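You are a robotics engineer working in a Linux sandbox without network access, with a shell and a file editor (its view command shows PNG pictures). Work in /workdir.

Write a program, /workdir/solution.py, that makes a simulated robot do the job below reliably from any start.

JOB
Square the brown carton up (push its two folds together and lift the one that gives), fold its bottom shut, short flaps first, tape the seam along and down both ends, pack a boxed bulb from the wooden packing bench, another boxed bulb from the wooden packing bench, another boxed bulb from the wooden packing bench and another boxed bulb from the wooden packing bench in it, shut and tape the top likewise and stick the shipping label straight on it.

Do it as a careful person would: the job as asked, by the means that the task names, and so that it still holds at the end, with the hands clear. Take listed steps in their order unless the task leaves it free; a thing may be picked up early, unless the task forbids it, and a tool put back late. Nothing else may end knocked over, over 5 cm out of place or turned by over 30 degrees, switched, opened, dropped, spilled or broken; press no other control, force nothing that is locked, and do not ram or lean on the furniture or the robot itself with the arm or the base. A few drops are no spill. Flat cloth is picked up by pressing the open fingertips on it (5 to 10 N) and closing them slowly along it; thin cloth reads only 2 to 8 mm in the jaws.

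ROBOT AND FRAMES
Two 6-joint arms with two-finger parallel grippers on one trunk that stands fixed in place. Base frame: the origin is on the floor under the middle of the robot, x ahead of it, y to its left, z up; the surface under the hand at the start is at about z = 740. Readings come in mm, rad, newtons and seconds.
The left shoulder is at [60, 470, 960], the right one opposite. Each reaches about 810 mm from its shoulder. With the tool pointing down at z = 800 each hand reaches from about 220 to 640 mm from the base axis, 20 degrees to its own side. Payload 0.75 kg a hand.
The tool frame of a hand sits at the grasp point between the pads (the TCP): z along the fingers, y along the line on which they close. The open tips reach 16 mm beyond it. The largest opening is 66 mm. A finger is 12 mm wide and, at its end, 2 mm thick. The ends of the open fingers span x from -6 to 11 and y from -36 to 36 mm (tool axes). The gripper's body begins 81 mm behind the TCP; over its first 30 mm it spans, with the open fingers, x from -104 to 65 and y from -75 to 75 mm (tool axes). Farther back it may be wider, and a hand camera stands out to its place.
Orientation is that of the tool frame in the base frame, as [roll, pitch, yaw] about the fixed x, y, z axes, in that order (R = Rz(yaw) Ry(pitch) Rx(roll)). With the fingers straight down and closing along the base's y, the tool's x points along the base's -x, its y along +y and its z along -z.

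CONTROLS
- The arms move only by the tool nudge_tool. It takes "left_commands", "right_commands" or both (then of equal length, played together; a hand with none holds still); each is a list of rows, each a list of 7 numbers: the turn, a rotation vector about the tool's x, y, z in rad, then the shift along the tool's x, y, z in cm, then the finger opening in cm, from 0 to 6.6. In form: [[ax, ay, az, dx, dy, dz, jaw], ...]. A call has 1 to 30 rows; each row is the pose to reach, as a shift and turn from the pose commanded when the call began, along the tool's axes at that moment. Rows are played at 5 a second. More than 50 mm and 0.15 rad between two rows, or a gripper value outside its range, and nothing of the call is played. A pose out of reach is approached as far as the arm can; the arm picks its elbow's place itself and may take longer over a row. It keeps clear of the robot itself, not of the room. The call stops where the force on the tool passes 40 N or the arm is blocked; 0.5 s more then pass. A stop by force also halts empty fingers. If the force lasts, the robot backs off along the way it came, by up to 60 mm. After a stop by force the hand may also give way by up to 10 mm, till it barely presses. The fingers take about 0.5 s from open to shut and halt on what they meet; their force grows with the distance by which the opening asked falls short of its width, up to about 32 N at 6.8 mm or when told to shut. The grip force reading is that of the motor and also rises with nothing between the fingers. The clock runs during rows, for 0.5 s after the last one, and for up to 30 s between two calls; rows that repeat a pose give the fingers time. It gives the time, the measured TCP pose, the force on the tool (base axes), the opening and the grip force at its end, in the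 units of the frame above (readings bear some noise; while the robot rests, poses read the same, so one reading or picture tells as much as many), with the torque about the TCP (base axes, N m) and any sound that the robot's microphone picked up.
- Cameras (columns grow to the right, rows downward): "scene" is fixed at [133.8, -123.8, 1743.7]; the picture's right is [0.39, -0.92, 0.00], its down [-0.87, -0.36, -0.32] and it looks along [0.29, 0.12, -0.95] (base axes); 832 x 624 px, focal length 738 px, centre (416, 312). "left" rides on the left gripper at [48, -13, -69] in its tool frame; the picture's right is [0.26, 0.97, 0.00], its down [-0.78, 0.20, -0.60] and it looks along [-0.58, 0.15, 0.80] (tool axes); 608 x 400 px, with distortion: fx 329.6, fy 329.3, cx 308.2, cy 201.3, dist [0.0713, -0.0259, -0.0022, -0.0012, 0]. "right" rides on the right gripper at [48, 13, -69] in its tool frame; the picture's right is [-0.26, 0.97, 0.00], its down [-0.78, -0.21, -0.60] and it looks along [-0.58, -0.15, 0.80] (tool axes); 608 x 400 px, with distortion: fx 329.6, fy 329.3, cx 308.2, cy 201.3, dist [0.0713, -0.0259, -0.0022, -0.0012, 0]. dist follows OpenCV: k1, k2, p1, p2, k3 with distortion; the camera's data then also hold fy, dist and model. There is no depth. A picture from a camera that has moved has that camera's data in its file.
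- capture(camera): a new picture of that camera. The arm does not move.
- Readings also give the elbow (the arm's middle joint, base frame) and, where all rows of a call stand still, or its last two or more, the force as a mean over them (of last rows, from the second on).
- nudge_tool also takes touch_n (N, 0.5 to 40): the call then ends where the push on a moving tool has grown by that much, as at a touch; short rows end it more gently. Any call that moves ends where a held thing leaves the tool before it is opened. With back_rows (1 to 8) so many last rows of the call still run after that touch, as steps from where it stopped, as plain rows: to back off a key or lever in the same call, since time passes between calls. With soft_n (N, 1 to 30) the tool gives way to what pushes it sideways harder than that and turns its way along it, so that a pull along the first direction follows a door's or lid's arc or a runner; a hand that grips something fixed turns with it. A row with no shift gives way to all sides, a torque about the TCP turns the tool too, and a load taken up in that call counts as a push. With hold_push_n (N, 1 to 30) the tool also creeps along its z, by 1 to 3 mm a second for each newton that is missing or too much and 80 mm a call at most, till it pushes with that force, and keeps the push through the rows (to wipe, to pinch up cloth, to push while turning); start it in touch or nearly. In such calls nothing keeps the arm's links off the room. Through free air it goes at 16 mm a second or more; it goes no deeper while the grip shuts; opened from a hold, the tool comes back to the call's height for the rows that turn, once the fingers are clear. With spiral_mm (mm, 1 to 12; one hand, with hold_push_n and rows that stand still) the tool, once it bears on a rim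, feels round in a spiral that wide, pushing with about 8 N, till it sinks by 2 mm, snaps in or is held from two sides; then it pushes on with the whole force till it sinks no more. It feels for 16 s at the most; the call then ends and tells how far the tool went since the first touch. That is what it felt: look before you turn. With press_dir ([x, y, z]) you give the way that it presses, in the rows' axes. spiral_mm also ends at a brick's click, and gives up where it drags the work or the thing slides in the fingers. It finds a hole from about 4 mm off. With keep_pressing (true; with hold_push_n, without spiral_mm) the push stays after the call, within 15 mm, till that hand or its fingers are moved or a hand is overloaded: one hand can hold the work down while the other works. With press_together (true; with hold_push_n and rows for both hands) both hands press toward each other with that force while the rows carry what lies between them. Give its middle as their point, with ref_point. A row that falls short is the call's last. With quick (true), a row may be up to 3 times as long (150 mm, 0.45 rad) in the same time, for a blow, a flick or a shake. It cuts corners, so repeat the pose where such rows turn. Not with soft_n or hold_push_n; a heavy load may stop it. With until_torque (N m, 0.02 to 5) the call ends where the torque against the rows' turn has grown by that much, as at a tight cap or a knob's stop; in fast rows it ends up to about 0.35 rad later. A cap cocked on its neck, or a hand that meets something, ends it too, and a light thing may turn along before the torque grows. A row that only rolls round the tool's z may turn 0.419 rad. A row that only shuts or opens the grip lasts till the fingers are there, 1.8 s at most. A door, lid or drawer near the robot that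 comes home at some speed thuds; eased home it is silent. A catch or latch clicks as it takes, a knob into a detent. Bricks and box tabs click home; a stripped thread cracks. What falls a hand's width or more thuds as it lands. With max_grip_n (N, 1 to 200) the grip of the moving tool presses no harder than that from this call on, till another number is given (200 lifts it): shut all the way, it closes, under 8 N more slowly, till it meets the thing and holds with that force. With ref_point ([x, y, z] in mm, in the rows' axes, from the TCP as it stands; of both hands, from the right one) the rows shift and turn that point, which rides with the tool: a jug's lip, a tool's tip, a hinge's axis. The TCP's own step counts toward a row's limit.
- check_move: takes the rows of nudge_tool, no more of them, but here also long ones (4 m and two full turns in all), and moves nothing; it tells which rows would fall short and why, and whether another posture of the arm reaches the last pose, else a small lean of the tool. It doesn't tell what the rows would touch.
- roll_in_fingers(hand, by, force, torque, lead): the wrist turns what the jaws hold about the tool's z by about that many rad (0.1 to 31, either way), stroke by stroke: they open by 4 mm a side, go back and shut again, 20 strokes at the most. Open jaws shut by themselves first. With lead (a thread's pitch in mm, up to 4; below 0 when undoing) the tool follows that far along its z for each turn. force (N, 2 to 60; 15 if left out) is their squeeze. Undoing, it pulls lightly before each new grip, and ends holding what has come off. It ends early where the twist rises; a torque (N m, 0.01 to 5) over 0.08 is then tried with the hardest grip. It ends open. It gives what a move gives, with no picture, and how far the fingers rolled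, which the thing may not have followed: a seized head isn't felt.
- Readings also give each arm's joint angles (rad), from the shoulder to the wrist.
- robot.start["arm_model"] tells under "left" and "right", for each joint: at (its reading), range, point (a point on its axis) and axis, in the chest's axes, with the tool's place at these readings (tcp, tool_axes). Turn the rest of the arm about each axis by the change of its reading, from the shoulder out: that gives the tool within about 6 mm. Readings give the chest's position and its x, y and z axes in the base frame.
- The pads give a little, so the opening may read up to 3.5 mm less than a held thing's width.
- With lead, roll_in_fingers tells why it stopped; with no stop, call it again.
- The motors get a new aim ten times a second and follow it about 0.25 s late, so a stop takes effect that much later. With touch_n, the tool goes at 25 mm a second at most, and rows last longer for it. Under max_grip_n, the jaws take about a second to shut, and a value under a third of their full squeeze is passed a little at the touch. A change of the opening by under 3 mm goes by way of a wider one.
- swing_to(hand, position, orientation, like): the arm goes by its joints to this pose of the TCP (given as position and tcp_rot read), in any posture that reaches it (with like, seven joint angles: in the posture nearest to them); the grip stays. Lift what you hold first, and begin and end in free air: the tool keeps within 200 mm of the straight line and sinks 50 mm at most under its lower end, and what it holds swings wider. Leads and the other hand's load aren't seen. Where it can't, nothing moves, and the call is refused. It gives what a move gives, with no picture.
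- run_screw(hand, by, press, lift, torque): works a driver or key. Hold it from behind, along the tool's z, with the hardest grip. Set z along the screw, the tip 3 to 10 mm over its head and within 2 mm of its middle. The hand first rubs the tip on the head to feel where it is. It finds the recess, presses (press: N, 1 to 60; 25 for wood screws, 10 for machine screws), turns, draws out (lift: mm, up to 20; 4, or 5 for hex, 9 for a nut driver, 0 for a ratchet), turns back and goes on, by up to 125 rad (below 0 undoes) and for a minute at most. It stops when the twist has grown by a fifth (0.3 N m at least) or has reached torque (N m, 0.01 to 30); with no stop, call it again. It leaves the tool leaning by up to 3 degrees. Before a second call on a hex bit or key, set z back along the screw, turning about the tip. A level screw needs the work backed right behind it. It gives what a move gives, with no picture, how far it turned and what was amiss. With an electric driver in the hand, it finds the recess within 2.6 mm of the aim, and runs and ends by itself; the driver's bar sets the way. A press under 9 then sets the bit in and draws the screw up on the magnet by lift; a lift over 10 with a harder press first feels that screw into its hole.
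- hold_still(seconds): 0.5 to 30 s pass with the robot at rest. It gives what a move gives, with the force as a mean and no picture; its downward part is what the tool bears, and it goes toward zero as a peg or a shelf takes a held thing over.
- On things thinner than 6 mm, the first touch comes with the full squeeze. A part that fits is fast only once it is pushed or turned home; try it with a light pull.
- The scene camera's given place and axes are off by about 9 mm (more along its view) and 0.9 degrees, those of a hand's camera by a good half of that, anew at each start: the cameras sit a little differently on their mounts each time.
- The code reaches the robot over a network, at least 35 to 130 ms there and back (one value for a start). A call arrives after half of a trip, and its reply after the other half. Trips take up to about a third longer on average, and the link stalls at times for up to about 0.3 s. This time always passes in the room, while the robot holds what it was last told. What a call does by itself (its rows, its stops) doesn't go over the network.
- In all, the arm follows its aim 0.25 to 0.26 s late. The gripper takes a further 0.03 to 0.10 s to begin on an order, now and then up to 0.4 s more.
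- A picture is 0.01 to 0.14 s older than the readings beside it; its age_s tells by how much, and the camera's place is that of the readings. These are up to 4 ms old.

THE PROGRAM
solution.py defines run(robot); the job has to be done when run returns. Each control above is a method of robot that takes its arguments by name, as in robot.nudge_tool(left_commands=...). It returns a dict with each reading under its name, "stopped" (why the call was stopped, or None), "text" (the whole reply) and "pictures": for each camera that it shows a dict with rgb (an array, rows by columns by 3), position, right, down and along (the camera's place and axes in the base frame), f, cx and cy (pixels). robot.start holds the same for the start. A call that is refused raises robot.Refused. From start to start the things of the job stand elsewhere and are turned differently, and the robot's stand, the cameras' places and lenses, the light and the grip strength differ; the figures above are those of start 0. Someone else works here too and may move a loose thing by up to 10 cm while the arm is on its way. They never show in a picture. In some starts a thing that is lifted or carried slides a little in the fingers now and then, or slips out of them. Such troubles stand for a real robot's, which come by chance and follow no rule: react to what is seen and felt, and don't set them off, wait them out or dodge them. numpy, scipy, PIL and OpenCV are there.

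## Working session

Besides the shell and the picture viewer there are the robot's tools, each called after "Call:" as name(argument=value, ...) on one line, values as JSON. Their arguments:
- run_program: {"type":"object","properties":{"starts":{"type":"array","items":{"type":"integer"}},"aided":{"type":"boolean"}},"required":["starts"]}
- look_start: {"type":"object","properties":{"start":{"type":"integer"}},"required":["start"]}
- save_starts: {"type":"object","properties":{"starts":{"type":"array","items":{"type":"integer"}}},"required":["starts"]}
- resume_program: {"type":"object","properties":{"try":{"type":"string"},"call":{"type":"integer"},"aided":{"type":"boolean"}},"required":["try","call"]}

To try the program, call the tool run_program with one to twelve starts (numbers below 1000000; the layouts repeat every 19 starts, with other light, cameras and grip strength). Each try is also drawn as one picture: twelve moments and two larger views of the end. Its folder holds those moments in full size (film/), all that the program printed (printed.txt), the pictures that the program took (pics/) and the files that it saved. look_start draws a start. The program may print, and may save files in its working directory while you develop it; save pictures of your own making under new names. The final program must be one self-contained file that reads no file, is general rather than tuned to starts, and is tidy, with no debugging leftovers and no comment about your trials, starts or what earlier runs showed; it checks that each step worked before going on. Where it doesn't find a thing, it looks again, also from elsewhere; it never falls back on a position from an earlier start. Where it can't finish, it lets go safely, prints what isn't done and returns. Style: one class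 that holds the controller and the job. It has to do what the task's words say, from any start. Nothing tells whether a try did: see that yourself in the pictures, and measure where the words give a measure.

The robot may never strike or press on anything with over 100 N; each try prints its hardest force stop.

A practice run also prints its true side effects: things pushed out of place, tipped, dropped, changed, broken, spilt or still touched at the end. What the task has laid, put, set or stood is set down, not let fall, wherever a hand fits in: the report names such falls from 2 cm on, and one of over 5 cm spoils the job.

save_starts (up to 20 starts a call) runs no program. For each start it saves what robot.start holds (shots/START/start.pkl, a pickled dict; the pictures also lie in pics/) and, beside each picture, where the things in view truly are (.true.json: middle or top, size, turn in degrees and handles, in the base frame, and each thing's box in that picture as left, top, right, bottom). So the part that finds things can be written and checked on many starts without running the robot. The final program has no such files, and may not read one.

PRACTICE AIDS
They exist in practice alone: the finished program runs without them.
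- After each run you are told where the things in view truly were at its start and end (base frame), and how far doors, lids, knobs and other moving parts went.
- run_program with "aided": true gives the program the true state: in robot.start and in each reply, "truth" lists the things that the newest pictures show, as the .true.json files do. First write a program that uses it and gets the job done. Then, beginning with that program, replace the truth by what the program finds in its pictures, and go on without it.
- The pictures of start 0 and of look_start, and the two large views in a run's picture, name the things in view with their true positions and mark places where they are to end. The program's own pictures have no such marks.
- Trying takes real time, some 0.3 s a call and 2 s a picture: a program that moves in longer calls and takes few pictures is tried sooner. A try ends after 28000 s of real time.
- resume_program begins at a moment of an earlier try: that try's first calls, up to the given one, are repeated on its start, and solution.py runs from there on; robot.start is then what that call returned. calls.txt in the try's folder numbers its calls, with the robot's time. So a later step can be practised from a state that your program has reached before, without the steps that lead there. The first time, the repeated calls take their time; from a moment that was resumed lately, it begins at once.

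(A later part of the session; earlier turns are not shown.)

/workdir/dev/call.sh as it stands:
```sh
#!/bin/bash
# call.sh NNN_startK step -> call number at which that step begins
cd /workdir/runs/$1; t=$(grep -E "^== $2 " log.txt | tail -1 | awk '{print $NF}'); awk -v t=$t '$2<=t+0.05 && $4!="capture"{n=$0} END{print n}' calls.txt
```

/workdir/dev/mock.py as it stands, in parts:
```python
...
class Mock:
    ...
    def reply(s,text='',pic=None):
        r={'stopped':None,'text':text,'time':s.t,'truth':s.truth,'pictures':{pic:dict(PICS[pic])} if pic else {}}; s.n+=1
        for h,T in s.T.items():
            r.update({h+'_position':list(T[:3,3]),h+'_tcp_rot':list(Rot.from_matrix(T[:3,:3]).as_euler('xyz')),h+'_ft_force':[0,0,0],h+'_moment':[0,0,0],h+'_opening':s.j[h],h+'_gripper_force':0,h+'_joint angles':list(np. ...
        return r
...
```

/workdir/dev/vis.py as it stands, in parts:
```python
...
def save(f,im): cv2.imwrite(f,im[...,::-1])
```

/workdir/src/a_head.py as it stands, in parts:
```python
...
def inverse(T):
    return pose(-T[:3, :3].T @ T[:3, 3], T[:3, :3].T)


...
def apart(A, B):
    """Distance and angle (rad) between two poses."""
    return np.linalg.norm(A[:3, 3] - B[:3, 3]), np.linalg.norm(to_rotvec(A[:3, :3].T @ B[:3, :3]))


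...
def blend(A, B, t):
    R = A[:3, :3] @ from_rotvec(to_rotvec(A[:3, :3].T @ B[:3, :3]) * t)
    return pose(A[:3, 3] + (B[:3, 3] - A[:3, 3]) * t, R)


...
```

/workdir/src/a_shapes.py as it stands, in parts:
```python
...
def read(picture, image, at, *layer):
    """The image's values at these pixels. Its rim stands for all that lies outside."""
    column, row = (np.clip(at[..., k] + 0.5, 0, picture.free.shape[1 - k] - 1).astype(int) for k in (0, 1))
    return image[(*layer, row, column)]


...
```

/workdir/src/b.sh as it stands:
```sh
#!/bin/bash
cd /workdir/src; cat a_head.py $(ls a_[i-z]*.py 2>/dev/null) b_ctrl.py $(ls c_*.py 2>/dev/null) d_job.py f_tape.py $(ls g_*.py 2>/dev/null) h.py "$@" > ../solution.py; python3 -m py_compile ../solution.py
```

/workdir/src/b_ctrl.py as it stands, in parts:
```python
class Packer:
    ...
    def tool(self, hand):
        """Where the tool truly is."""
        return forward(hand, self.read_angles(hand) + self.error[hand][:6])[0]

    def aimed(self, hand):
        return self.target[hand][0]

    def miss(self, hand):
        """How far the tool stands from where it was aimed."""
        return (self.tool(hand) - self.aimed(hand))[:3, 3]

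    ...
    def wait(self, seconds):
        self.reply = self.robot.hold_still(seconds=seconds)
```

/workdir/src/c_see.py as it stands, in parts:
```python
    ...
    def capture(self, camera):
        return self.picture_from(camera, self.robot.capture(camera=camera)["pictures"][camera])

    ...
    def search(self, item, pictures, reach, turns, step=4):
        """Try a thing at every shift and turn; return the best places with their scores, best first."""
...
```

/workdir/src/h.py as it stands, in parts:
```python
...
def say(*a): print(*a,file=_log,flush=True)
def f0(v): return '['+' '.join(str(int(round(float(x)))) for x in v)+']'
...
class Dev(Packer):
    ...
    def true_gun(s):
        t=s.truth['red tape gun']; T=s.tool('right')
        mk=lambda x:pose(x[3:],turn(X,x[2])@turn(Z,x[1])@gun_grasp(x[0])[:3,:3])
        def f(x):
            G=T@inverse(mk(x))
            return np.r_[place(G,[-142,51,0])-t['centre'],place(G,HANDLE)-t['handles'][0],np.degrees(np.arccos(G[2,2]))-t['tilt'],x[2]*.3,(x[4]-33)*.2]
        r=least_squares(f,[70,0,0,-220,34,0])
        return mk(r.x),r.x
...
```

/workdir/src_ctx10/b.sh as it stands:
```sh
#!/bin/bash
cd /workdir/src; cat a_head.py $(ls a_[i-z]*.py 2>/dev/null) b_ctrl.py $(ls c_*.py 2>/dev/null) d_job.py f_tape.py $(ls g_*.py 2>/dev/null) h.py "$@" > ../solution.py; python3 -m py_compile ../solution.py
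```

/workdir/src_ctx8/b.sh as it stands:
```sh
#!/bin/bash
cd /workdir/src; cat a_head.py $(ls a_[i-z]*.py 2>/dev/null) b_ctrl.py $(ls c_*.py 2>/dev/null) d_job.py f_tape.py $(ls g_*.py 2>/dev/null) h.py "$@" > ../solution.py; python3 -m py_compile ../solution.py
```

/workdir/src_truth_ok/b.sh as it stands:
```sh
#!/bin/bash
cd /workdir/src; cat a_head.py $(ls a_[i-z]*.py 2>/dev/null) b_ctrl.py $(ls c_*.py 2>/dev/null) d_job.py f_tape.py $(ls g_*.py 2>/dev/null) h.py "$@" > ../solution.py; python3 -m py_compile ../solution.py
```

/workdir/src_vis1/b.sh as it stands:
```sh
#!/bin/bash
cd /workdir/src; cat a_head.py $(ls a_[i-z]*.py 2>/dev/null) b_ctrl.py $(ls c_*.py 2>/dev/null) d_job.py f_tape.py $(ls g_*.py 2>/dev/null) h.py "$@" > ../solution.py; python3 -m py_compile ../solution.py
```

```bash
cd /workdir; ls runs/085_start1 runs/088_start7 | head -30; for r in 085_start1 088_start7; do f=$(ls runs/$r/*.py 2>/dev/null | head -1); echo $f; done; grep -n -A24 "def take_gun" src_ctx10/f_tape.py; grep -n -A20 "def gun_arc" src_ctx10/f_tape.py; grep -h "grip right" runs/085_*/log.txt | awk '{printf "%s/%s ",$3,$4}'; echo; grep -h "grip right" runs/088_start7/log.txt | awk '{printf "%s/%s ",$3,$4}' | cut -c1-400
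```

```text
runs/085_start1:
calls.txt
film
film.png
log.txt
pics
printed.txt
solution.py
states.pkl

runs/088_start7:
calls.txt
film
film.png
log.txt
pics
printed.txt
solution.py
states.pkl
runs/085_start1/solution.py
runs/088_start7/solution.py
23:    def take_gun(self, gun):
24-        self.held = gun_grasp(GUN_HANG)
25-        self.swing({"right": shifted(self.gun_arc(gun, GUN_HANG)[0] @ pose(R=turn(Y, 25)), 130 * Z)}, OPEN)
26-        gun = self.confirm(thing(gun_shape, gun, np.divide(KNOWN, 3)), "right", [0])
27-        arc = self.gun_arc(gun, GUN_HANG)
28-        self.move("right", goal(shifted(arc[0], 90 * Z), jaw=50), arc[0], speed=80)
29-        if not 14 < self.grip("right", 0, LOOSE_GRIP) < 28:
30-            raise Mishap("the tape gun is not in the fingers")
31-        if self.gun_home is None:
32-            self.gun_home = gun
33-        self.load["right"] = GUN_WEIGHT / 2, np.zeros(3)
34-        self.move("right", *arc[1:-2], speed=80)
35-        self.grip("right", 0, FIRM_GRIP)
36-        self.load["right"] = GUN_WEIGHT, place(inverse(self.held), GUN_MASS_CENTRE)
37-        self.move("right", *arc[-2:], speed=100)
38-
39-    def hang(self):
40-        return np.degrees(np.arctan2(self.held[0, 2], -self.held[2, 2]))
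41-
42-    def beside_carton(self):
43-        """Where the hanging gun has room to turn."""
44-        return pose([self.near_edge + 185, -550, BENCH + 150], self.upright_gun(0, 0, 90)[:3, :3])
45-
46-    def settle_gun(self):
47-        """Show the gun to the left camera and tilt the hand till the gun hangs as the wrist needs."""
3:    def gun_arc(self, lying, hang):
4-        """Tool poses that raise the lying gun's handle about its nose, lift it off and draw it near.
5-
6-        The nose is first dragged nearer where the arm would not reach, and the hand is twisted a
7-        little against the handle where the wrist would be at its stop.
8-        """
9-        nose, grip = pose([ROLLER_RADIUS, 0, -29]), place(self.held, 9 * Z)
10-        for drag in range(0, 181, 30):
11-            guns = [lying @ pose(-drag * X * (angle > 0)) @ nose @ pose(R=turn(Y, angle)) @ inverse(nose)
12-                    for angle in np.linspace(0, hang, 8)]
13-            points = [place(gun, grip) + 9 * Z for gun in guns]
14-            points += [points[-1] + 40 * Z, [self.near_edge + 145, min(points[-1][1], -560), points[-1][2] + 80]]
15-            for twist in sorted(range(-14, 15), key=abs):
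16-                R = (lying @ gun_grasp(0))[:3, :3] @ turn(Z, twist)
17-                arc = [pose(p, R) for p in points]
18-                angles = [solve("right", T, 0.07) for T in arc]
19-                if all(q is not None and q[2] > 0.75 for q in angles) and np.ptp([q[5] for q in angles]) < 1:
20-                    return arc
21-        raise Mishap("the tape gun is out of reach")
22-
23-    def take_gun(self, gun):
21.9/13.0 21.9/19.9 21.9/13.6 21.9/13.6 21.9/19.5 21.9/13.3 21.8/14.2 21.6/23.3 21.8/14.5 21.8/14.9 21.6/23.6 21.8/14.8 21.8/14.5 21.6/23.1 21.8/14.9 22.6/11.6 21.8/24.0 21.8/15.2 22.0/11.2 21.8/23.5 21.8/15.6 23.4/13.5 22.0/22.2 22.0/13.1 21.7/19.3 
22.1/12.8 21.8/19.6 21.9/12.6 21.8/19.9 21.9/13.1 21.8/19.7 21.9/13.6 21.8/19.5 21.9/13.2 21.8/19.7 21.9/13.5 21.8/20.1 21.9/13.6 21.8/19.9 21.9/13.4 22.1/13.7 21.8/19.4 21.9/13.3 21.8/19.7 21.9/13.4 21.8/19.9 21.9/13.6 21.8/19.4 21.9/13.8 21.8/19.6 21.9/13.4 21.8/19.7 21.9/13.4 22.6/13.0 21.9/19.4 22.1/13.5 21.9/19.6 22.1/13.8 21.9/19.5 22.1/13.1 21.9/20.0 21.9/13.5 21.9/19.7 21.9/12.9 21.9/19.3 
```

```bash
cd /workdir; for r in 088_start8 088_start9; do awk '/^== 22/,/^== 23/' runs/$r/log.txt | grep -vE "hover|grip right" | cut -c1-150; done; awk '/^== 10/,/^RETREAT/' runs/088_start15/log.txt | grep -vE "hover|grip right" | cut -c1-150
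```

```text
== 22 tape the top 1204.6
   T: carton[450 -149 797]y-44t90
   locate carton (390 -211 46) z 798 d [0 4] [0 90 49 49 85 82] fit 0.85 1228
   locate carton (350 -85 -12) z 798 d [-40 -94] [0 90 4 55 81 47] fit 0.36 1424
   gun (591 -614 -24) (602 -608 -23)
   confirm gun_s (593 -615 -24) d [ 1.4 -1.2] 0.1 fit 0.94 51 tint 1.0 [94 94 94]
   gun in hand True 0.85 hang 69.3 at [-220.1   34.   -12.7]
     true [70.1  0.3 -0.2] [-220.8   38.5  -13.3] roller err [ 2.5 -5.7 -1.6]
   hold [-3 -1 2] z 72.2 F [0 -3 20]
   T: btf=90 ftf=90 ltf=90 rtf=90
   handle gun_has_slid:1809 0.91 63453 63119
   feel [0.8 1.6 1.7] along -220.1 true roller [4 -137 1] hang,pry [71 -8]
   hold [-2 0 0] z 67.4 F [-3 3 23]
   T: carton[450 -149 797]y-43t90
   feel [-1.7 -2.1  2.5] along -220.1 true roller [-6 -56 67] hang,pry [69 -3]
   feel [-3.5  4.4 -0.9] along -224.7 true roller [-8 -47 68] hang,pry [69 -3]
   >> heard: snap, rip, rip, rip
   feel [ 2.  -3.8  7.7] along -224.9 true roller [7 131 46] hang,pry [72 7]
   feel [ 1.5 -1.5  3.7] along -224.9 true roller [6 135 40] hang,pry [72 7]
   >> heard: snap
   handle gun_has_slid:1809 0.71 61469 63119
   locate carton (389 -211 46) z 798 d [-4 3] [0 90 90 90 90 90] fit 0.78 1034
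   locate carton (389 -210 46) z 798 d [-1 0] [0 90 2 8 83 84] fit 0.69 1430
   tape shows False
RETREAT <run_path>.Mishap: the pictures show that it did not work []
   gun (590 -615 -24) (600 -611 -23)
   confirm gun_s (591 -617 -24) d [ 1.3 -1.3] 0.0 fit 0.94 51 tint 1.0 [94 94 94]
   gun in hand True 0.87 hang 81.4 at [-221.1   34.   -12.4]
     true [82.1  0.3 -0.6] [-223.7   39.2  -11.2] roller err [ 3.7 -6.3 -3.2]
   gun in hand True 0.84 hang 70.5 at [-221.9   34.   -13.5]
     true [71.3 -0.2  0.2] [-223.5   39.2  -10.4] roller err [ 5.  -4.3 -3.7]
   hold [-2 0 2] z 72.4 F [0 1 22]
   handle gun_has_slid:1809 0.85 55817 54358
   feel [-0.3  2.2  3.2] along -221.9 true roller [11 -139 1] hang,pry [73 -8]
   hold [-3 0 0] z 67.0 F [1 -2 22]
   feel [-3.2 -3.1  1.6] along -221.9 true roller [-3 -60 67] hang,pry [71 -4]
   feel [-4.9  4.1 -1.1] along -225.4 true roller [-6 -51 67] hang,pry [70 -4]
   feel [ 2.4 -5.1  6.7] along -225.5 true roller [9 131 43] hang,pry [73 7]
   feel [ 1.7 -2.9  3. ] along -225.5 true roller [7 136 37] hang,pry [73 8]
   >> heard: snap
   handle gun_has_slid:1809 0.72 62961 54358
   locate carton (389 -211 46) z 798 d [-4 4] [0 90 90 90 90 90] fit 0.73 1036
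   locate carton (389 -211 46) z 798 d [0 0] [0 90 90 90 90 90] fit 0.74 1037
   tape shows True
== 23 put the tape gun back 1588.9
== 22 tape the top 1212.6
   T: btf=50 carton[443 -155 797]y-44t90 ftf=50
   locate carton (390 -211 46) z 798 d [2 4] [0 90 49 49 44 85] fit 0.82 1247
   locate carton (460 -88 -43) z 798 d [74 -95] [0 90 60 63 74 83] fit 0.38 1106
   gun (742 -599 8) (737 -603 8)
   confirm gun_s (743 -598 8) d [0.4 0.1] 0.1 fit 0.8 89 tint 1.0 [80 80 80]
   gun in hand True 0.87 hang 73.6 at [-220.4   34.   -12.2]
     true [73.9 -0.2  0.8] [-219.1   28.   -19.8] roller err [-6.3  7.   3. ]
   hold [-3 0 1] z 72.0 F [1 0 21]
   T: btf=90 ftf=90 ltf=90 rtf=90
   handle gun_has_slid:1809 0.89 43425 38589
   T: carton[443 -154 797]y-44t90
   feel [-0.3  2.   2.9] along -220.4 true roller [-3 -134 4] hang,pry [76 -8]
   hold [-2 2 0] z 67.0 F [0 -1 20]
   feel [-4.8 -1.   3.3] along -220.4 true roller [-20 -44 68] hang,pry [73 -1]
   feel [-4.3  2.2 -1.3] along -225.6 true roller [-19 -38 68] hang,pry [73 -1]
   feel [  7.  -10.8  20.5] along -225.6 true roller [-9 124 63] hang,pry [72 6]
   feel [ 7.4 -4.5 20.9] along -225.6 true roller [-9 133 62] hang,pry [73 7]
   >> heard: snap
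   T: carton[443 -155 797]y-44t90
   handle gun_has_slid:1809 0.9 41226 38589
   locate carton (388 -210 46) z 798 d [-9 8] [0 90 90 90 90 90] fit 0.75 1026
   locate carton (389 -212 46) z 798 d [-1 -1] [0 90 51 2 -13 83] fit 0.67 1402
   tape shows False
RETREAT <run_path>.Mishap: the pictures show that it did not work []
   gun (762 -601 8) (756 -606 8)
   confirm gun_s (762 -600 8) d [0.2 0.7] -0.3 fit 0.92 93 tint 1.0 [92 92 92]
   gun in hand True 0.87 hang 72.5 at [-219.3   34.   -12.3]
     true [72.9 -0.5  0.7] [-218.1   28.5  -19.8] roller err [-6.   7.8  2.7]
   hold [-2 0 1] z 72.0 F [0 0 22]
   handle gun_has_slid:1809 0.89 41876 37256
   feel [-0.9  1.4  2.4] along -219.3 true roller [-7 -138 2] hang,pry [74 -8]
   hold [-2 1 0] z 66.8 F [1 -1 22]
   T: carton[443 -154 797]y-44t90
   feel [-5.1 -3.3  2.3] along -219.3 true roller [-21 -51 67] hang,pry [72 -2]
   feel [-5.9  4.  -1.3] along -223.6 true roller [-20 -43 68] hang,pry [72 -2]
   feel [ 1.6 -3.6  6.3] along -223.5 true roller [-2 132 45] hang,pry [74 6]
   feel [ 1.6 -1.9  3.7] along -223.5 true roller [-3 135 41] hang,pry [74 7]
   >> heard: snap
   T: carton[443 -155 797]y-44t90
   handle gun_has_slid:1809 0.74 44725 37256
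   locate carton (390 -212 46) z 798 d [-1 1] [0 90 90 90 90 90] fit 0.74 982
   locate carton (389 -211 46) z 798 d [1 -1] [0 90 90 90 90 90] fit 0.77 984
   tape shows True
== 23 put the tape gun back 1628.8
== 10 tape the bottom 487.0
   T: bbf=49 carton[300 -261 876]y-45t90 fbf=49
   locate carton (356 -200 46) z 876 d [-1 15] [0 0 48 48 90 84] fit 0.84 1412
   locate carton (299 -54 -4) z 876 d [-79 -65] [-1 0 36 23 83 79] fit 0.39 1435
   T: ftf=1
   gun (569 -579 5) (570 -586 5)
   confirm gun_s (571 -578 5) d [1.7 1. ] -0.3 fit 0.97 86 tint 1.0 [97 97 97]
   gun in hand True 0.88 hang 71.7 at [-220.9   34.   -12.4]
     true [70.9 -0.2  0.3] [-220.6   27.7  -14.6] roller err [-5.   6.9  2.2]
   T: btf=-1
   hold [-2 0 0] z 71.0 F [0 -1 20]
   T: bbf=90 carton[301 -261 876]y-45t90 fbf=90 lbf=90 rbf=90
   handle gun_has_slid:1809 0.75 47985 36881
   T: carton[299 -260 878]y-45t90
   feel [-0.3  1.2  2.3] along -220.9 true roller [-13 -138 5] hang,pry [72 -7]
   hold [-2 1 0] z 66.1 F [1 -1 23]
   T: carton[301 -260 876]y-45t90
   feel [-0.2 -2.8 -0. ] along -220.9 true roller [-12 -62 68] hang,pry [71 -4]
   >> heard: snap, rip
   >> heard: snap
   T: carton[301 -261 876]y-45t90
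   feel [ 0.1 -1.3  4.2] along -222.6 true roller [-6 130 41] hang,pry [72 7]
   >> heard: snap
   T: carton[302 -260 876]y-45t90 ftf=0
   handle gun_has_slid:1809 0.55 38684 36881
   gun in hand True 0.87 hang 77.2 at [-222.8   34.   -14. ]
     true [75.6  2.4  0.3] [-223.5   27.   -15.6] roller err [-7.7 -2.1  2.9]
   gun in hand True 0.89 hang 72.0 at [-222.1   34.   -15.4]
     true [71.2  0.1  0.8] [-224.    27.5  -15.4] roller err [-3.6  6.2 -0.5]
   locate carton (358 -200 46) z 876 d [2 0] [0 0 90 90 90 90] fit 0.78 1315
   locate carton (358 -199 46) z 876 d [2 0] [0 0 89 89 86 92] fit 0.75 1482
   tape shows False
RETREAT <run_path>.Mishap: the pictures show that it did not work []
```

```bash
cd /workdir; cat > dev/lat.py <<'E'
import glob,re,sys,numpy as np
rows=[]
for d in sorted(sum((glob.glob(f'/workdir/runs/{a}_*') for a in sys.argv[1:]),[])):
    try: L=open(d+'/log.txt').read().split('\n')
    except: continue
    cur={}; step=''; err=''
    for l in L:
        if l.startswith('=='): step=l.split()[1]
        if 'roller err' in l: err=l.split('roller err')[1]
        m=re.search(r'feel \[(.*?)\].*true roller \[(.*?)\] hang,pry \[(.*?)\]',l)
        if m:
            mi,t,h=[np.array(x.split(),float) for x in m.groups()]
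            k='far' if t[1]<-110 else 'top' if t[1]<60 else 'near'
            cur[k]=(mi,t,h)
        if 'tape shows' in l and len(cur)==3:
            print(d.split('/')[-1].ljust(12),step,'x',*[f'{cur[k][1][0]:4.0f}' for k in cur],'| miss',*[f'{cur[k][0][0]:4.0f}' for k in cur],'| hang',*[f'{cur[k][2][0]:3.0f}' for k in cur],'| near y,z',cur['near'][1][1:],'far z',cur['far'][1][2],err,l.split()[-1]); rows.append([cur[k][1][0] for k in cur]); cur={}
rows=np.array(rows); print(rows.mean(0).round(1),rows.std(0).round(1))
E
python3 dev/lat.py 07? 08?
```

```text
075_start10  10 x    4    1    9 | miss    0   -4    1 | hang  70  70  71 | near y,z [133.  36.] far z 2.0  [ 0.6  1.6 -2.8] True
075_start10  22 x    2  -11    6 | miss    0   -2    2 | hang  72  69  72 | near y,z [134.  33.] far z 1.0  [-0.   2.5 -3. ] True
080_start3   10 x    8    2   15 | miss    0   -6    1 | hang  73  74  75 | near y,z [132.  39.] far z 2.0  [-0.1 -8.2  0.6] True
081_start11  10 x   -3   -8    3 | miss   -0   -3   -2 | hang  72  72  74 | near y,z [122.  42.] far z 5.0  [ 0.8 -1.2  1.3] True
081_start13  10 x   -3   -8    1 | miss    0   -4    0 | hang  75  74  75 | near y,z [124.  40.] far z 4.0  [-5.4  2.6  2.1] True
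081_start15  10 x   -8  -12   -4 | miss   -1   -4   -1 | hang  75  74  75 | near y,z [118.  42.] far z 2.0  [-1.5  8.  -0.5] True
081_start18  10 x   -9  -10    3 | miss   -2   -4    0 | hang  73  72  73 | near y,z [130.  39.] far z 0.0  [-10.2  11.2   1.8] True
081_start18  22 x   -9   -8    5 | miss   -3   -4   -0 | hang  72  71  73 | near y,z [129.  37.] far z -4.0  [-11.5  10.1   1.7] True
081_start25  10 x    5   -8    1 | miss    2   -4    3 | hang  62  60  59 | near y,z [135.  39.] far z 4.0  [ 3.  -3.7 -2.6] True
081_start35  10 x   -2  -10    2 | miss   -1   -5   -1 | hang  78  77  79 | near y,z [128.  36.] far z 1.0  [-4.8  5.1  0.8] True
081_start5   10 x    7   -1    7 | miss   -2   -6   -1 | hang  74  74  75 | near y,z [131.  40.] far z 3.0  [ 1.9 -7.1 -0.1] True
081_start5   22 x    8   -7    6 | miss   -1   -5    2 | hang  76  74  76 | near y,z [134.  38.] far z 1.0  [ 0.8 -4.8 -0.8] True
081_start8   10 x    5   -2    6 | miss   -0   -3    0 | hang  75  74  76 | near y,z [131.  38.] far z 0.0  [ 3.2 -3.  -5.4] True
081_start8   22 x    9   -5    6 | miss   -0   -5    1 | hang  76  74  76 | near y,z [132.  40.] far z 1.0  [ 1.3 -5.4 -4.5] True
085_start1   10 x    2   -3    9 | miss   -1   -4    0 | hang  76  76  77 | near y,z [137.  30.] far z 1.0  [-1.6 -1.8 -0.6] True
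085_start1   22 x    4   -1    6 | miss   -4   -4    1 | hang  78  77  77 | near y,z [132.  33.] far z -10.0  [-1.4 -1.2 -0.5] True
085_start12  10 x    0   -4    9 | miss   -1   -2    1 | hang  74  74  76 | near y,z [135.  33.] far z -1.0  [-1.7  0.  -5.1] True
085_start12  22 x    3  -10   -6 | miss   -1   -4    7 | hang  75  73  71 | near y,z [131.  63.] far z 4.0  [-0.2 -1.3 -0.4] False
085_start12  22 x    2   -9    3 | miss   -0   -4    1 | hang  73  71  73 | near y,z [134.  42.] far z 1.0  [-1.3 -2.3 -0.5] True
085_start16  10 x   -1  -13   -4 | miss   -1   -5   -0 | hang  74  72  73 | near y,z [134.  38.] far z 4.0  [-7.3  1.4  2.2] True
085_start16  22 x   -3  -14   -2 | miss   -1   -5    0 | hang  74  72  74 | near y,z [134.  41.] far z 3.0  [-7.   3.8  1.8] True
088_start0   10 x   -2   -4    0 | miss   -1   -3    0 | hang  72  72  72 | near y,z [129.  39.] far z 1.0  [-4.   0.1 -1.1] True
088_start0   22 x   -3   -6    0 | miss   -2   -4    0 | hang  74  74  73 | near y,z [130.  39.] far z 0.0  [-3.7  1.4 -1.4] True
088_start13  10 x   -3  -11   -1 | miss    0   -4   -0 | hang  74  73  74 | near y,z [139.  37.] far z 6.0  [-4.1  6.1 -1.1] True
088_start13  22 x   -4  -14    0 | miss   -2   -5    2 | hang  74  72  74 | near y,z [134.  43.] far z 3.0  [-8.   3.6  3.1] True
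088_start15  10 x  -13  -12   -6 | miss   -0   -0    0 | hang  72  71  72 | near y,z [130.  41.] far z 5.0  [-3.6  6.2 -0.5] False
088_start2   10 x    1    6   10 | miss   -1   -4    0 | hang  63  65  65 | near y,z [132.  39.] far z 3.0  [ 3.9  0.1 -2.8] True
088_start2   22 x   -4  -14   -2 | miss   -0   -5    8 | hang  72  70  69 | near y,z [130.  62.] far z 3.0  [-0.7  1.3  1.1] True
088_start25  10 x    6   -1   13 | miss   -1   -6    0 | hang  73  72  74 | near y,z [132.  35.] far z 2.0  [ 4.1 -8.1 -5.4] True
088_start25  22 x   -2   -9    6 | miss   -2   -6    0 | hang  71  70  72 | near y,z [131.  39.] far z 1.0  [ -4.7 -16.9   1.4] True
088_start4   10 x  -13  -14   -2 | miss   -1   -1    0 | hang  71  71  73 | near y,z [125.  39.] far z 2.0  [-4.   4.  -3.1] True
088_start4   22 x   -7  -14   -2 | miss   -0   -1    0 | hang  78  76  79 | near y,z [124.  36.] far z -1.0  [-0.4  7.5 -3.9] True
088_start8   10 x    8   -3    6 | miss   -0   -5   -0 | hang  71  70  71 | near y,z [136.  35.] far z 2.0  [ 2.1 -6.3 -7. ] True
088_start8   22 x    4   -8    6 | miss    1   -4    2 | hang  71  69  72 | near y,z [135.  40.] far z 1.0  [ 2.5 -5.7 -1.6] False
088_start8   22 x   11   -6    7 | miss   -0   -5    2 | hang  73  70  73 | near y,z [136.  37.] far z 1.0  [ 5.  -4.3 -3.7] True
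088_start9   10 x   -6  -11   -3 | miss   -0   -4   -0 | hang  76  75  76 | near y,z [140.  36.] far z 4.0  [-7.2  6.9  3.1] True
088_start9   22 x   -3  -19   -9 | miss   -0   -4    7 | hang  76  73  73 | near y,z [133.  62.] far z 4.0  [-6.3  7.   3. ] False
088_start9   22 x   -7  -20   -3 | miss   -1   -6    2 | hang  74  72  74 | near y,z [135.  41.] far z 2.0  [-6.   7.8  2.7] True
[-0.4 -7.9  2.7] [6.  5.6 5.5]
```

```bash
cd /workdir; grep -n -i "snap" runs/088_start8/calls.txt | head; tail -n +1 runs/088_start8/calls.txt | sed -n 1,3p | cut -c1-250; grep -c . runs/088_start8/calls.txt; awk '{print}' runs/088_start8/calls.txt | grep -n capture | awk 'NR>100' | cut -c1-80 | tr '\n' ';' | cut -c1-3000; ls runs/088_start8/pics | tail -130 | grep png | tr '\n' ' '
```

```text
1 0.8 s swing_to
2 1.5 s swing_to
3 4.5 s nudge_tool
810
408:408 827.1 s capture;409:409 827.3 s capture;410:410 827.4 s capture;413:413 836.9 s capture;422:422 859.9 s capture;423:423 860.1 s capture;424:424 860.3 s capture;427:427 866.0 s capture;434:434 881.9 s capture;435:435 882.1 s capture;436:436 882.3 s capture;440:440 896.5 s capture;448:448 908.6 s capture;451:451 914.8 s capture;458:458 931.0 s capture;459:459 931.2 s capture;460:460 931.4 s capture;464:464 945.3 s capture;472:472 957.5 s capture;475:475 963.9 s capture;482:482 980.4 s capture;483:483 980.6 s capture;484:484 980.8 s capture;488:488 996.3 s capture;497:497 1013.8 s capture;500:500 1019.6 s capture;506:506 1028.3 s capture;507:507 1028.5 s capture;508:508 1028.7 s capture;512:512 1044.2 s capture;521:521 1062.1 s capture;524:524 1067.8 s capture;530:530 1076.2 s capture;531:531 1076.4 s capture;532:532 1076.6 s capture;535:535 1088.9 s capture;546:546 1123.2 s capture;547:547 1123.4 s capture;548:548 1123.5 s capture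;552:552 1137.1 s capture;561:561 1165.3 s capture;562:562 1165.5 s capture;563:563 1165.7 s capture;567:567 1179.6 s capture;575:575 1204.7 s capture;576:576 1204.8 s capture;577:577 1205.0 s capture;580:580 1212.0 s capture;588:588 1227.7 s capture;589:589 1227.9 s capture;590:590 1228.2 s capture;593:593 1238.9 s capture;596:596 1248.9 s capture;606:606 1277.8 s capture;608:608 1279.3 s capture;609:609 1279.7 s capture;613:613 1290.4 s capture;620:620 1301.6 s capture;623:623 1304.8 s capture;635:635 1336.6 s capture;637:637 1337.7 s capture;643:643 1353.2 s capture;645:645 1354.8 s capture;654:654 1379.8 s capture;664:664 1401.7 s capture;665:665 1401.9 s capture;666:666 1402.1 s capture;676:676 1417.3 s capture;679:679 1427.7 s capture;689:689 1456.4 s capture;691:691 1457.9 s capture;692:692 1458.0 s capture;699:699 1465.6 s capture;701:701 1467.1 s capture;702:702 1467.3 s capture;706:706 1477.9 s capture;713:713 1488.9 s capture;716:716 1492.1 s capture;728:728 1524.4 s capture;730:730 1525.5 s capture;736:736 1541.0 s capture;738:738 1542.6 s capture;747:747 1567.0 s capture;757:757 1588.9 s capture;758:758 1589.1 s capture;759:759 1589.3 s capture;762:762 1598.4 s capture;765:765 1605.6 s capture;774:774 1622.9 s capture;808:808 1675.5 s capture;809:809 1675.7 s capture;810:810 1675.9 s capture;
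546_right.png 547_scene.png 551_left.png 560_scene.png 563_left.png 569_left.png 570_right.png 571_scene.png 574_scene.png 585_left.png 586_right.png 587_scene.png 591_scene.png 600_left.png 601_right.png 602_scene.png 606_scene.png 614_left.png 615_right.png 616_scene.png 619_scene.png 627_left.png 628_right.png 629_scene.png 632_right.png 635_right.png 645_left.png 647_right.png 648_left.png 652_scene.png 659_right.png 662_scene.png 674_scene.png 676_scene.png 682_scene.png 684_scene.png 693_right.png 703_left.png 704_right.png 705_scene.png 715_right.png 718_right.png 728_left.png 730_right.png 731_left.png 738_left.png 740_right.png 741_left.png 746_scene.png 753_right.png 756_scene.png 768_scene.png 770_scene.png 776_scene.png 778_scene.png 787_right.png 797_left.png 798_right.png 799_scene.png 802_right.png 805_left.png 814_scene.png 848_left.png 849_right.png 850_scene.png 
```

```bash
cd /workdir; python3 dev/m.py 088_start8 3 0.85 330,130,830,500 674 676 682 703 704 705
```

```text
(1548, 680)
```

View /tmp/m.png

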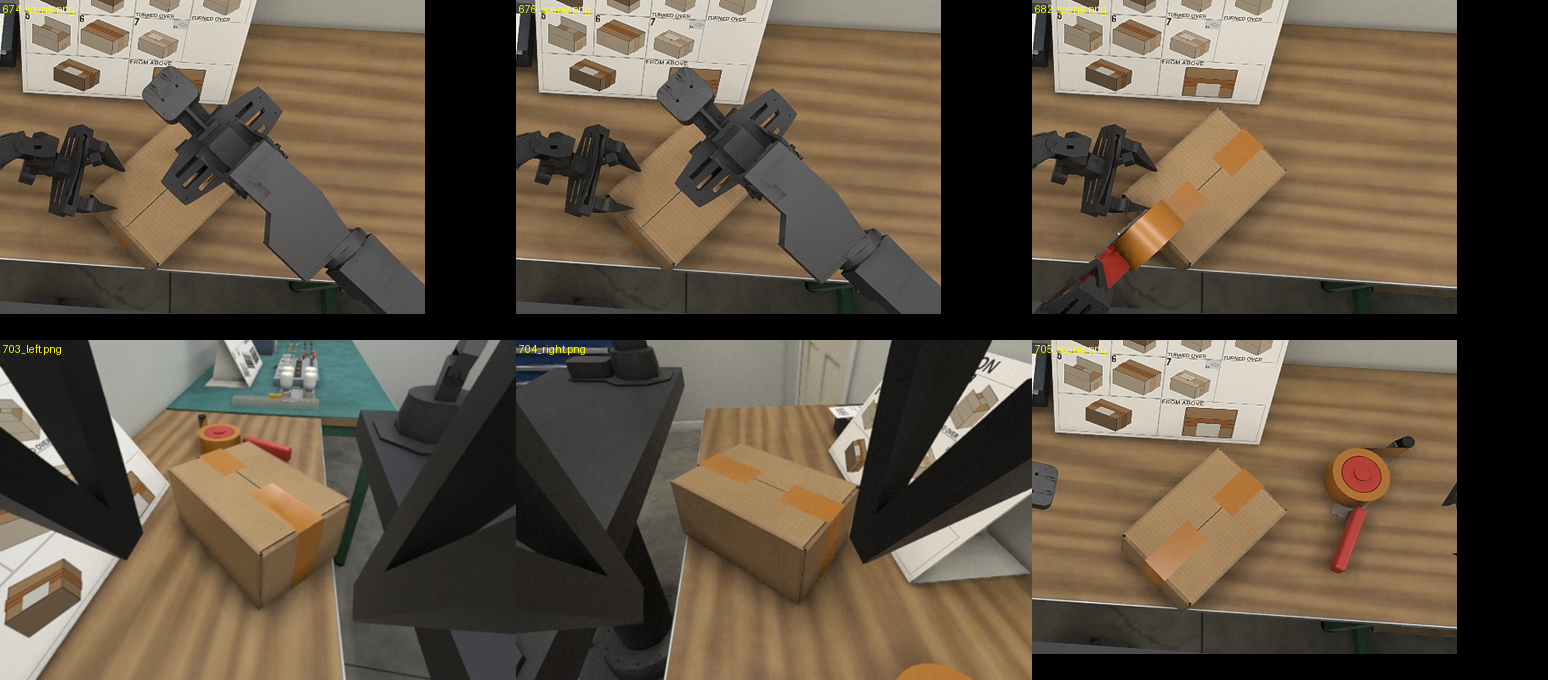

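```bash
cd /workdir; grep -n "^==" runs/088_start15/log.txt | sed -n 10,12p; awk '$2>487 && $2<760' runs/088_start15/calls.txt | tr '\n' ';' | sed 's/nudge_tool/n/g; s/capture/C/g; s/hold_still/h/g; s/ s / /g' | cut -c1-1500; echo; ls runs/088_start15/pics/*.png | xargs -n1 basename | awk -F_ '$1>255 && $1<380' | tr '\n' ' '
```

```text
55:== 9 fold the bottom shut 444.1
60:== 10 tape the bottom 487.0
231 487.1 C;232 487.3 C;233 487.5 C;234 493.7 n;235 494.8 h;236 494.8 C;237 497.4 n;238 499.2 n;239 503.3 n;240 505.7 n;241 507.1 n;242 509.4 n;243 510.5 h;244 510.6 C;245 510.8 C;246 511.0 C;247 518.8 n;248 519.8 h;249 519.9 C;250 529.3 n;251 530.3 n;252 531.3 h;253 531.4 C;254 534.3 n;255 536.8 n;256 541.6 n;257 542.8 n;258 545.2 n;259 551.8 n;260 552.8 n;261 556.9 n;262 558.0 h;263 558.0 C;264 559.5 h;265 559.6 C;266 559.8 C;267 564.4 n;268 569.8 n;269 570.9 h;270 570.9 C;271 573.6 n;272 575.8 n;273 577.4 n;274 580.5 n;275 581.6 n;276 582.7 h;277 582.8 C;278 584.1 n;279 586.0 n;280 586.0 C;281 590.3 n;282 595.9 n;283 601.9 n;284 603.7 n;285 606.7 n;286 611.2 n;287 612.6 n;288 613.6 n;289 615.4 n;290 616.1 n;291 617.1 n;292 617.2 C;293 622.8 n;294 626.2 n;295 628.5 n;296 631.9 n;297 633.2 n;298 633.3 C;299 636.7 n;300 640.7 n;301 644.3 n;302 647.0 n;303 652.0 n;304 654.8 n;305 657.5 n;306 658.5 h;307 658.6 C;308 663.3 n;309 667.9 n;310 669.0 h;311 669.0 C;312 670.5 h;313 670.5 C;314 670.7 C;315 672.6 n;316 673.8 n;317 675.0 n;318 676.3 n;319 677.3 n;320 678.4 h;321 678.4 C;322 679.9 h;323 680.0 C;324 680.2 C;325 686.8 n;326 687.8 n;327 690.0 n;328 691.2 n;329 692.5 n;330 697.2 n;331 698.4 n;332 700.4 n;333 707.1 n;334 713.7 n;335 715.1 n;336 716.1 h;337 716.2 C;338 716.4 C;339 716.6 C;340 721.3 swing_to;341 722.5 n;342 723.2 n;343 724.0 swing_to;344 725.2 n;345 726.0 n;346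 729.5 n;347 730.9 n;348 732.0 h;349 732.0 C;350 741.2 n;351 742.2 n;352 743.2 h;353 743.3 C;354 746.1 

264_left.png 265_right.png 266_scene.png 269_scene.png 277_left.png 278_right.png 279_scene.png 282_right.png 286_right.png 297_left.png 299_right.png 300_left.png 305_scene.png 312_right.png 315_scene.png 328_scene.png 334_scene.png 343_right.png 348_left.png 350_right.png 351_left.png 358_left.png 360_right.png 361_left.png 375_left.png 376_right.png 377_scene.png 
```

```bash
cd /workdir; python3 dev/m.py 088_start15 3 0.85 330,130,830,500 315 328 334 375 376 377
```

```text
(1548, 680)
```

View /tmp/m.png

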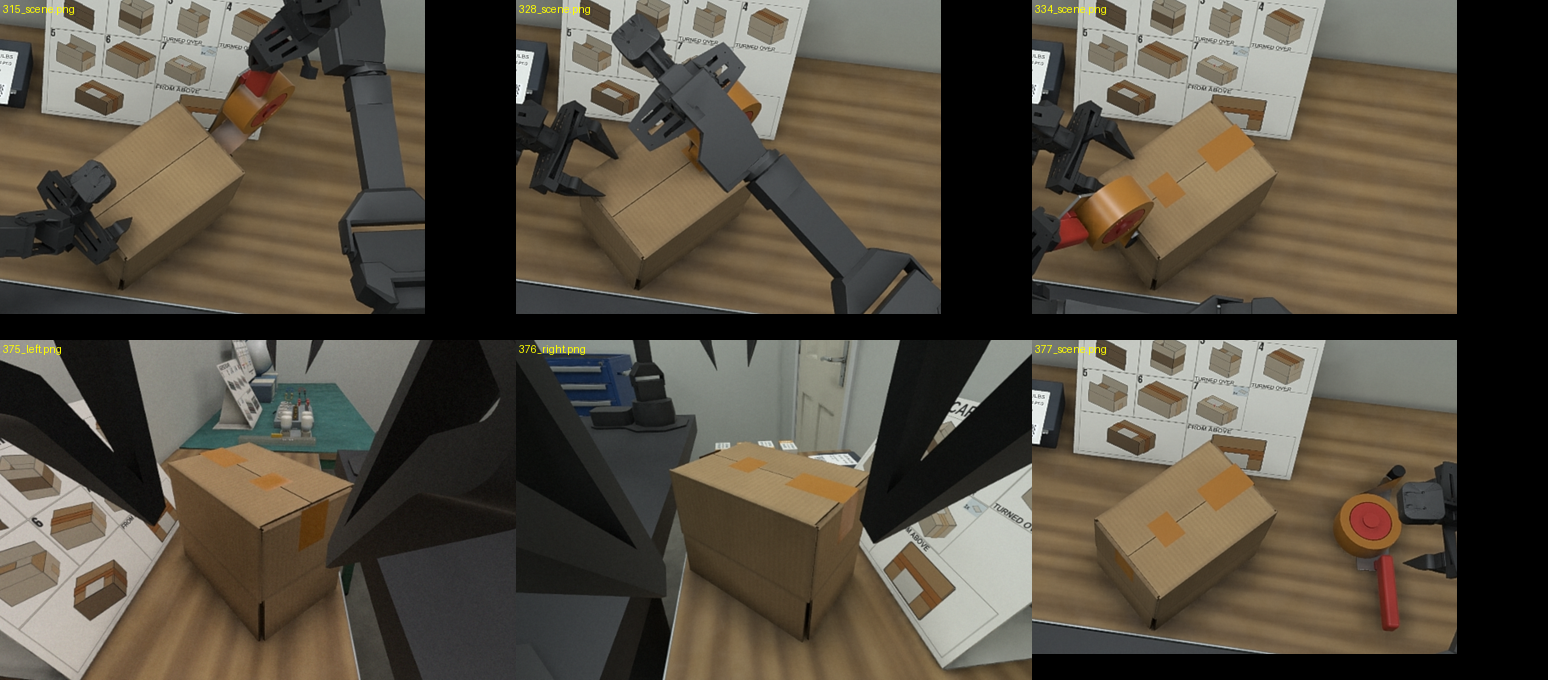

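```bash
cd /workdir; grep -rIl -i "blade" --include=*.py --include=*.md --include=*.txt . 2>/dev/null | grep -v "^./runs" | head; grep -rIh -i "blade" --include=*.py . 2>/dev/null | sort | uniq -c | sort -rn | head -20 | cut -c1-220; ls; ls dev; grep -h "heard" runs/0[78]*/log.txt | sort | uniq -c | sort -rn
```

```text
__pycache__
dev
pics
runs
shots
solution.py
src
src_ctx10
src_ctx8
src_truth_ok
src_vis1
start0
allk.sh
b.sh
cal.py
call.sh
e1.py
e10.py
e11.py
e2.py
e3.py
e4.py
e5.py
e6.py
e7.py
e8.py
e9.py
fitarm.py
fitcam.py
fitkp.py
fitmodel.py
kin.py
lat.py
layouts.py
lib.py
m.py
mock.py
mont.py
sm.py
st.py
st2.py
st3.py
sub.py
v.py
vis.py
     40    >> heard: snap
      5    >> heard: snap, rip, snap
      4    >> heard: rip
      3    >> heard: thud
      2    >> heard: snap, rip, rip
      2    >> heard: snap, rip
      2    >> heard: rip, rip
      1    >> heard: thud, thud
      1    >> heard: snap, rip, rip, rip
      1    >> heard: rip, rip, rip, rip, rip
```

```bash
cd /workdir; python3 - <<'E'
from PIL import Image
import glob
a=Image.open('runs/088_start15/pics/348_left.png').rotate(180); b=Image.open('runs/088_start15/pics/286_right.png').rotate(180); c=Image.open('runs/088_start15/pics/297_left.png').rotate(180)
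W=Image.new('RGB',(1216*3//2,800*3//2))
for k,i in enumerate((a,b,c,Image.open('runs/088_start15/pics/312_right.png').rotate(180))): W.paste(i.resize((912,600),Image.LANCZOS),(k%2*912,k//2*600))
W.save('/tmp/m.png')
E
```

```text
(no output)
```

View /tmp/m.png

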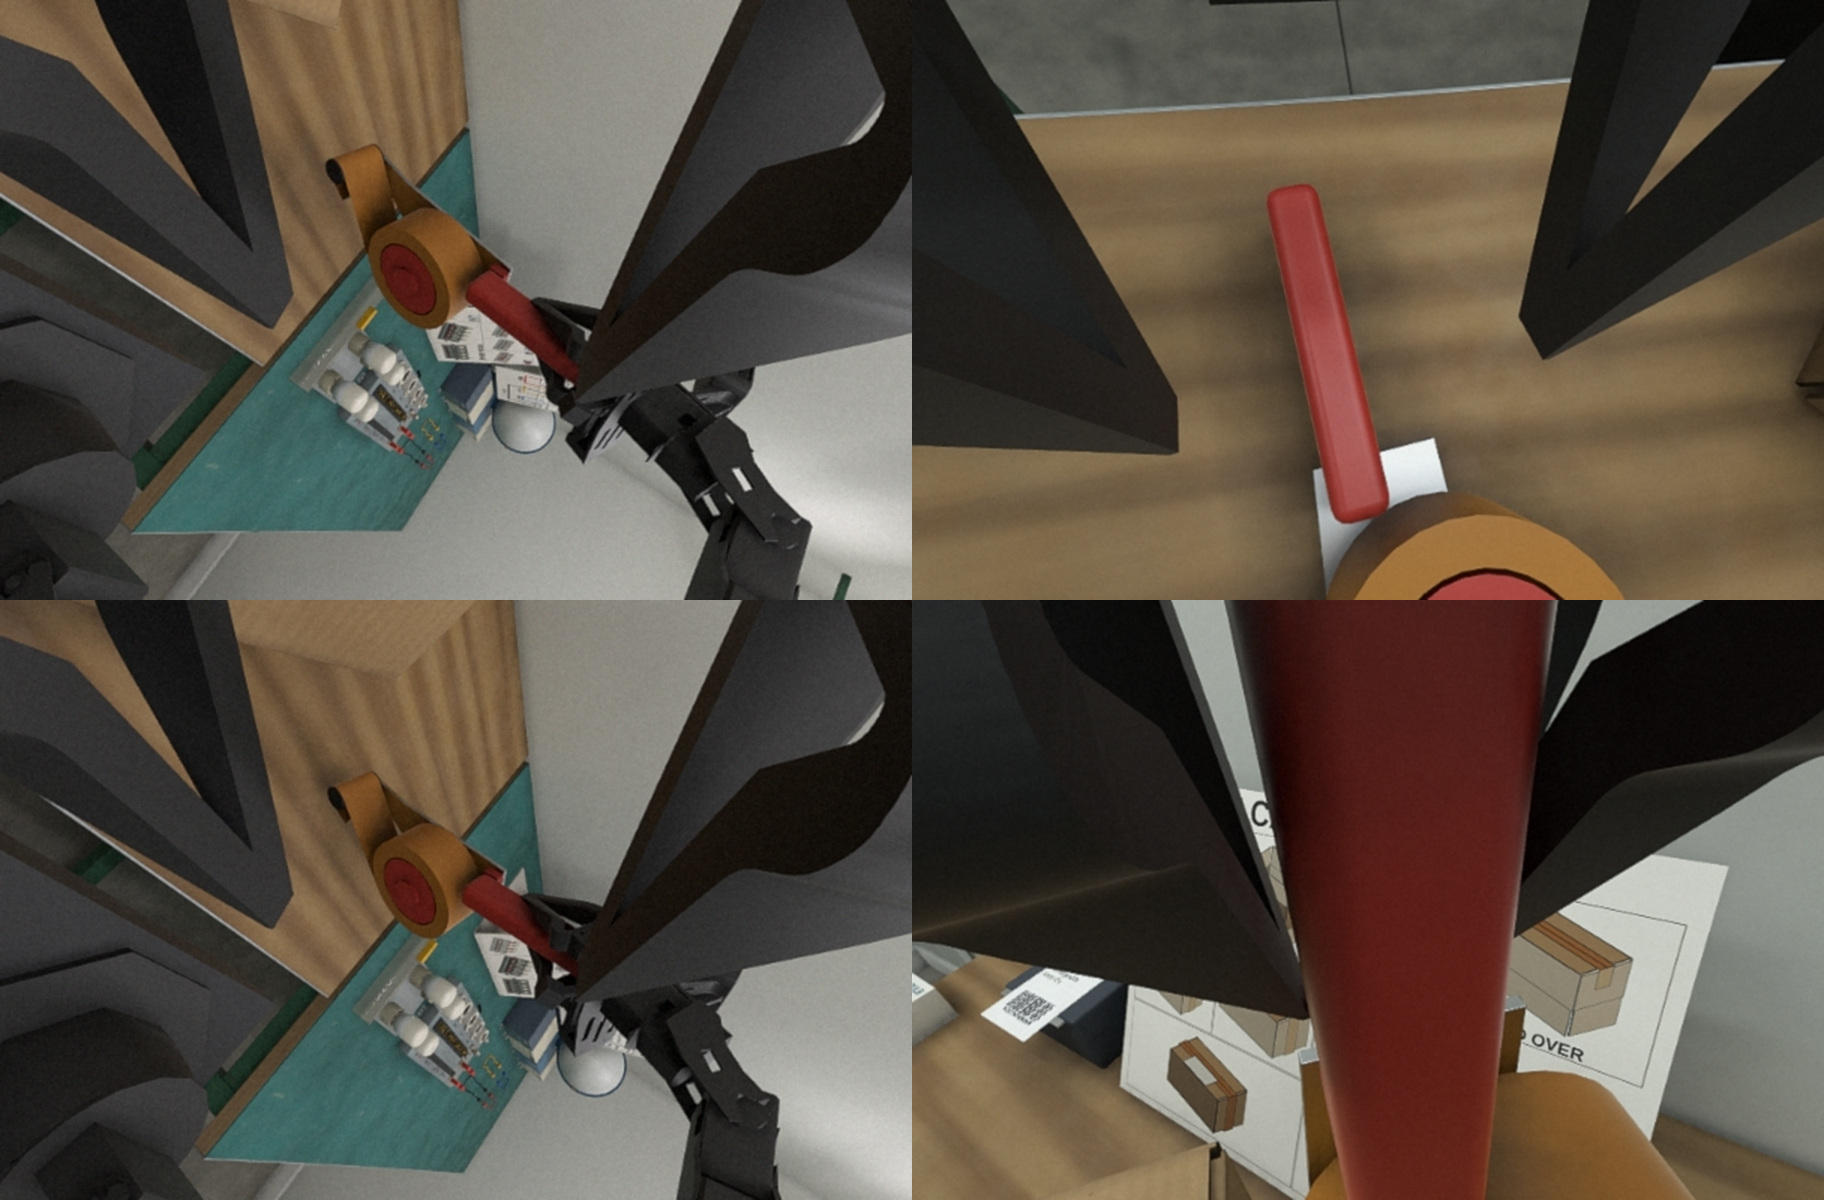

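```bash
cd /workdir/src; cat > t3.py <<'E'
RESUME='088_start15'; UNTIL=10; MAXRETREAT=0
_mv=Dev.move
def mv(s,hand,*g,**k):
    if hand=='right' and k.get('speed')==35:
        A=s.aimed('right'); n=max(1,round(apart(A,g[0][0])[0]/22))
        for i in range(1,n+1):
            _mv(s,hand,(blend(A,g[0][0],i/n),g[0][1],g[0][2]),**k)
            s.capture('scene'); s.capture('left'); H,x=s.true_gun(); G=inverse(s.carton)@s.tool('right')@inverse(H)
            say('   seg',G[:3,3].round(1),f0(x[:2]),'lean',round(np.degrees(np.arcsin(-G[2,0]))),'miss',f0(s.miss('right')),'F',f0(s.reply['right_ft_force']),[l for l in s.reply['text'].split('\n') if 'heard' in l])
    else: _mv(s,hand,*g,**k)
Dev.move=mv
E
./b.sh t3.py; cd ..; dev/call.sh 088_start15 10
```

```text
230 487.0 s hold_still
```

Call:
resume_program(try="088_start15", call=230, aided=true)

```text
start 15: the program ran to its end; ended at 721 s after 134 calls; force stops 0; side effects: none; picture: runs/090_start15/film.png
truly, at the start (base frame, mm): brown carton middle [390.0, -140.0, 742.0], turned -90.0 degrees; boxed bulb middle [435.0, 164.0, 764.0], turned 5.0 degrees; brown carton inside top [340.0, -140.0, 823.0], turned -90.0 degrees; boxed bulb middle [450.0, 67.0, 764.0], turned -64.0 degrees; boxed bulb middle [309.0, 165.0, 764.0], turned -4.0 degrees; boxed bulb middle [303.0, 70.0, 764.0], turned 3.0 degrees; shipping label middle [575.0, 115.0, 815.0], turned -90.0 degrees; brown carton left bottom flap middle [298.0, -100.0, 748.0], turned to 0.0 degrees (shut 90.0, open 0.0); brown carton front bottom flap middle [294.0, -140.0, 742.0], turned to 0.0 degrees (shut 90.0, open 0.0); brown carton left wall middle [390.0, -100.0, 748.0], turned to 2.0 degrees (shut 90.0, open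 0.0); brown carton back bottom flap middle [294.0, -300.0, 751.0], turned to 0.0 degrees (shut 90.0, open 0.0); brown carton left top flap middle [482.0, -100.0, 748.0], turned to 0.0 degrees (shut 90.0, open 0.0); brown carton back wall middle [390.0, -300.0, 751.0], turned to 178.0 degrees (shut 90.0, open 0.0); brown carton front top flap middle [486.0, -140.0, 742.0], turned to 0.0 degrees (shut 90.0, open 0.0); brown carton back top flap middle [486.0, -300.0, 751.0], turned to 0.0 degrees (shut 90.0, open 0.0); label feeder middle [601.0, 115.0, 777.0], turned -90.0 degrees
truly, at the end (base frame, mm): brown carton middle [300.0, -258.0, 876.0], turned -45.0 degrees; boxed bulb middle [280.0, 343.0, 764.0], turned 90.0 degrees; brown carton inside top [358.0, -200.0, 926.0], turned -45.0 degrees; boxed bulb middle [351.0, 339.0, 764.0], turned -91.0 degrees; boxed bulb middle [425.0, 341.0, 764.0], turned 90.0 degrees; boxed bulb middle [498.0, 336.0, 764.0], turned -90.0 degrees; shipping label middle [575.0, 115.0, 815.0], turned -90.0 degrees; brown carton left bottom flap middle [300.0, -143.0, 928.0], turned to 90.0 degrees (shut 90.0, open 0.0); brown carton left wall middle [271.0, -114.0, 876.0], turned to 89.9 degrees (shut 90.0, open 0.0); brown carton right bottom flap middle [416.0, -257.0, 928.0], turned to 90.0 degrees (shut 90.0, open 0.0); brown carton front bottom flap middle [329.0, -229.0, 932.0], turned to 90.2 degrees (shut 90.0, open 0.0); brown carton back bottom flap middle [387.0, -171.0, 932.0], turned to 90.3 degrees (shut 90.0, open 0.0); brown carton right wall middle [445.0, -285.0, 876.0], turned to 89.9 degrees (shut 90.0, open 0.0); brown carton back wall middle [415.0, -142.0, 876.0], turned to 90.1 degrees (shut 90.0, open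 0.0); red tape gun middle [424.0, -551.0, 769.0], turned 4.0 degrees; brown carton left top flap middle [271.0, -114.0, 784.0], turned to 0.0 degrees (shut 90.0, open 0.0)
truly, parts that move: brown carton left bottom flap turns from 90 (shut) to 0 (open) degrees: 0 at the start, 0 to 96.2 on the way, 90 at the end; brown carton front bottom flap turns from 90 (shut) to 0 (open) degrees: 0 at the start, 0 to 90.3 on the way, 90.2 at the end; brown carton left wall turns from 90 (shut) to 0 (open) degrees: 2 at the start, 2 to 132.7 on the way, 89.9 at the end; brown carton back bottom flap turns from 90 (shut) to 0 (open) degrees: 0 at the start, 0 to 90.3 on the way, 90.3 at the end; brown carton left top flap turns from 90 (shut) to 0 (open) degrees: 0 at the start, 0 to 0 on the way, 0 at the end; brown carton back wall turns from 90 (shut) to 0 (open) degrees: 178 at the start, 47.3 to 178 on the way, 90.1 at the end; brown carton front top flap turns from 90 (shut) to 0 (open) degrees: 0 at the start, -2.2 to 6.5 on the way, 0.1 at the end; brown carton back top flap turns from 90 (shut) to 0 (open) degrees: 0 at the start, -3.9 to 3.7 on the way, 0 at the end
```

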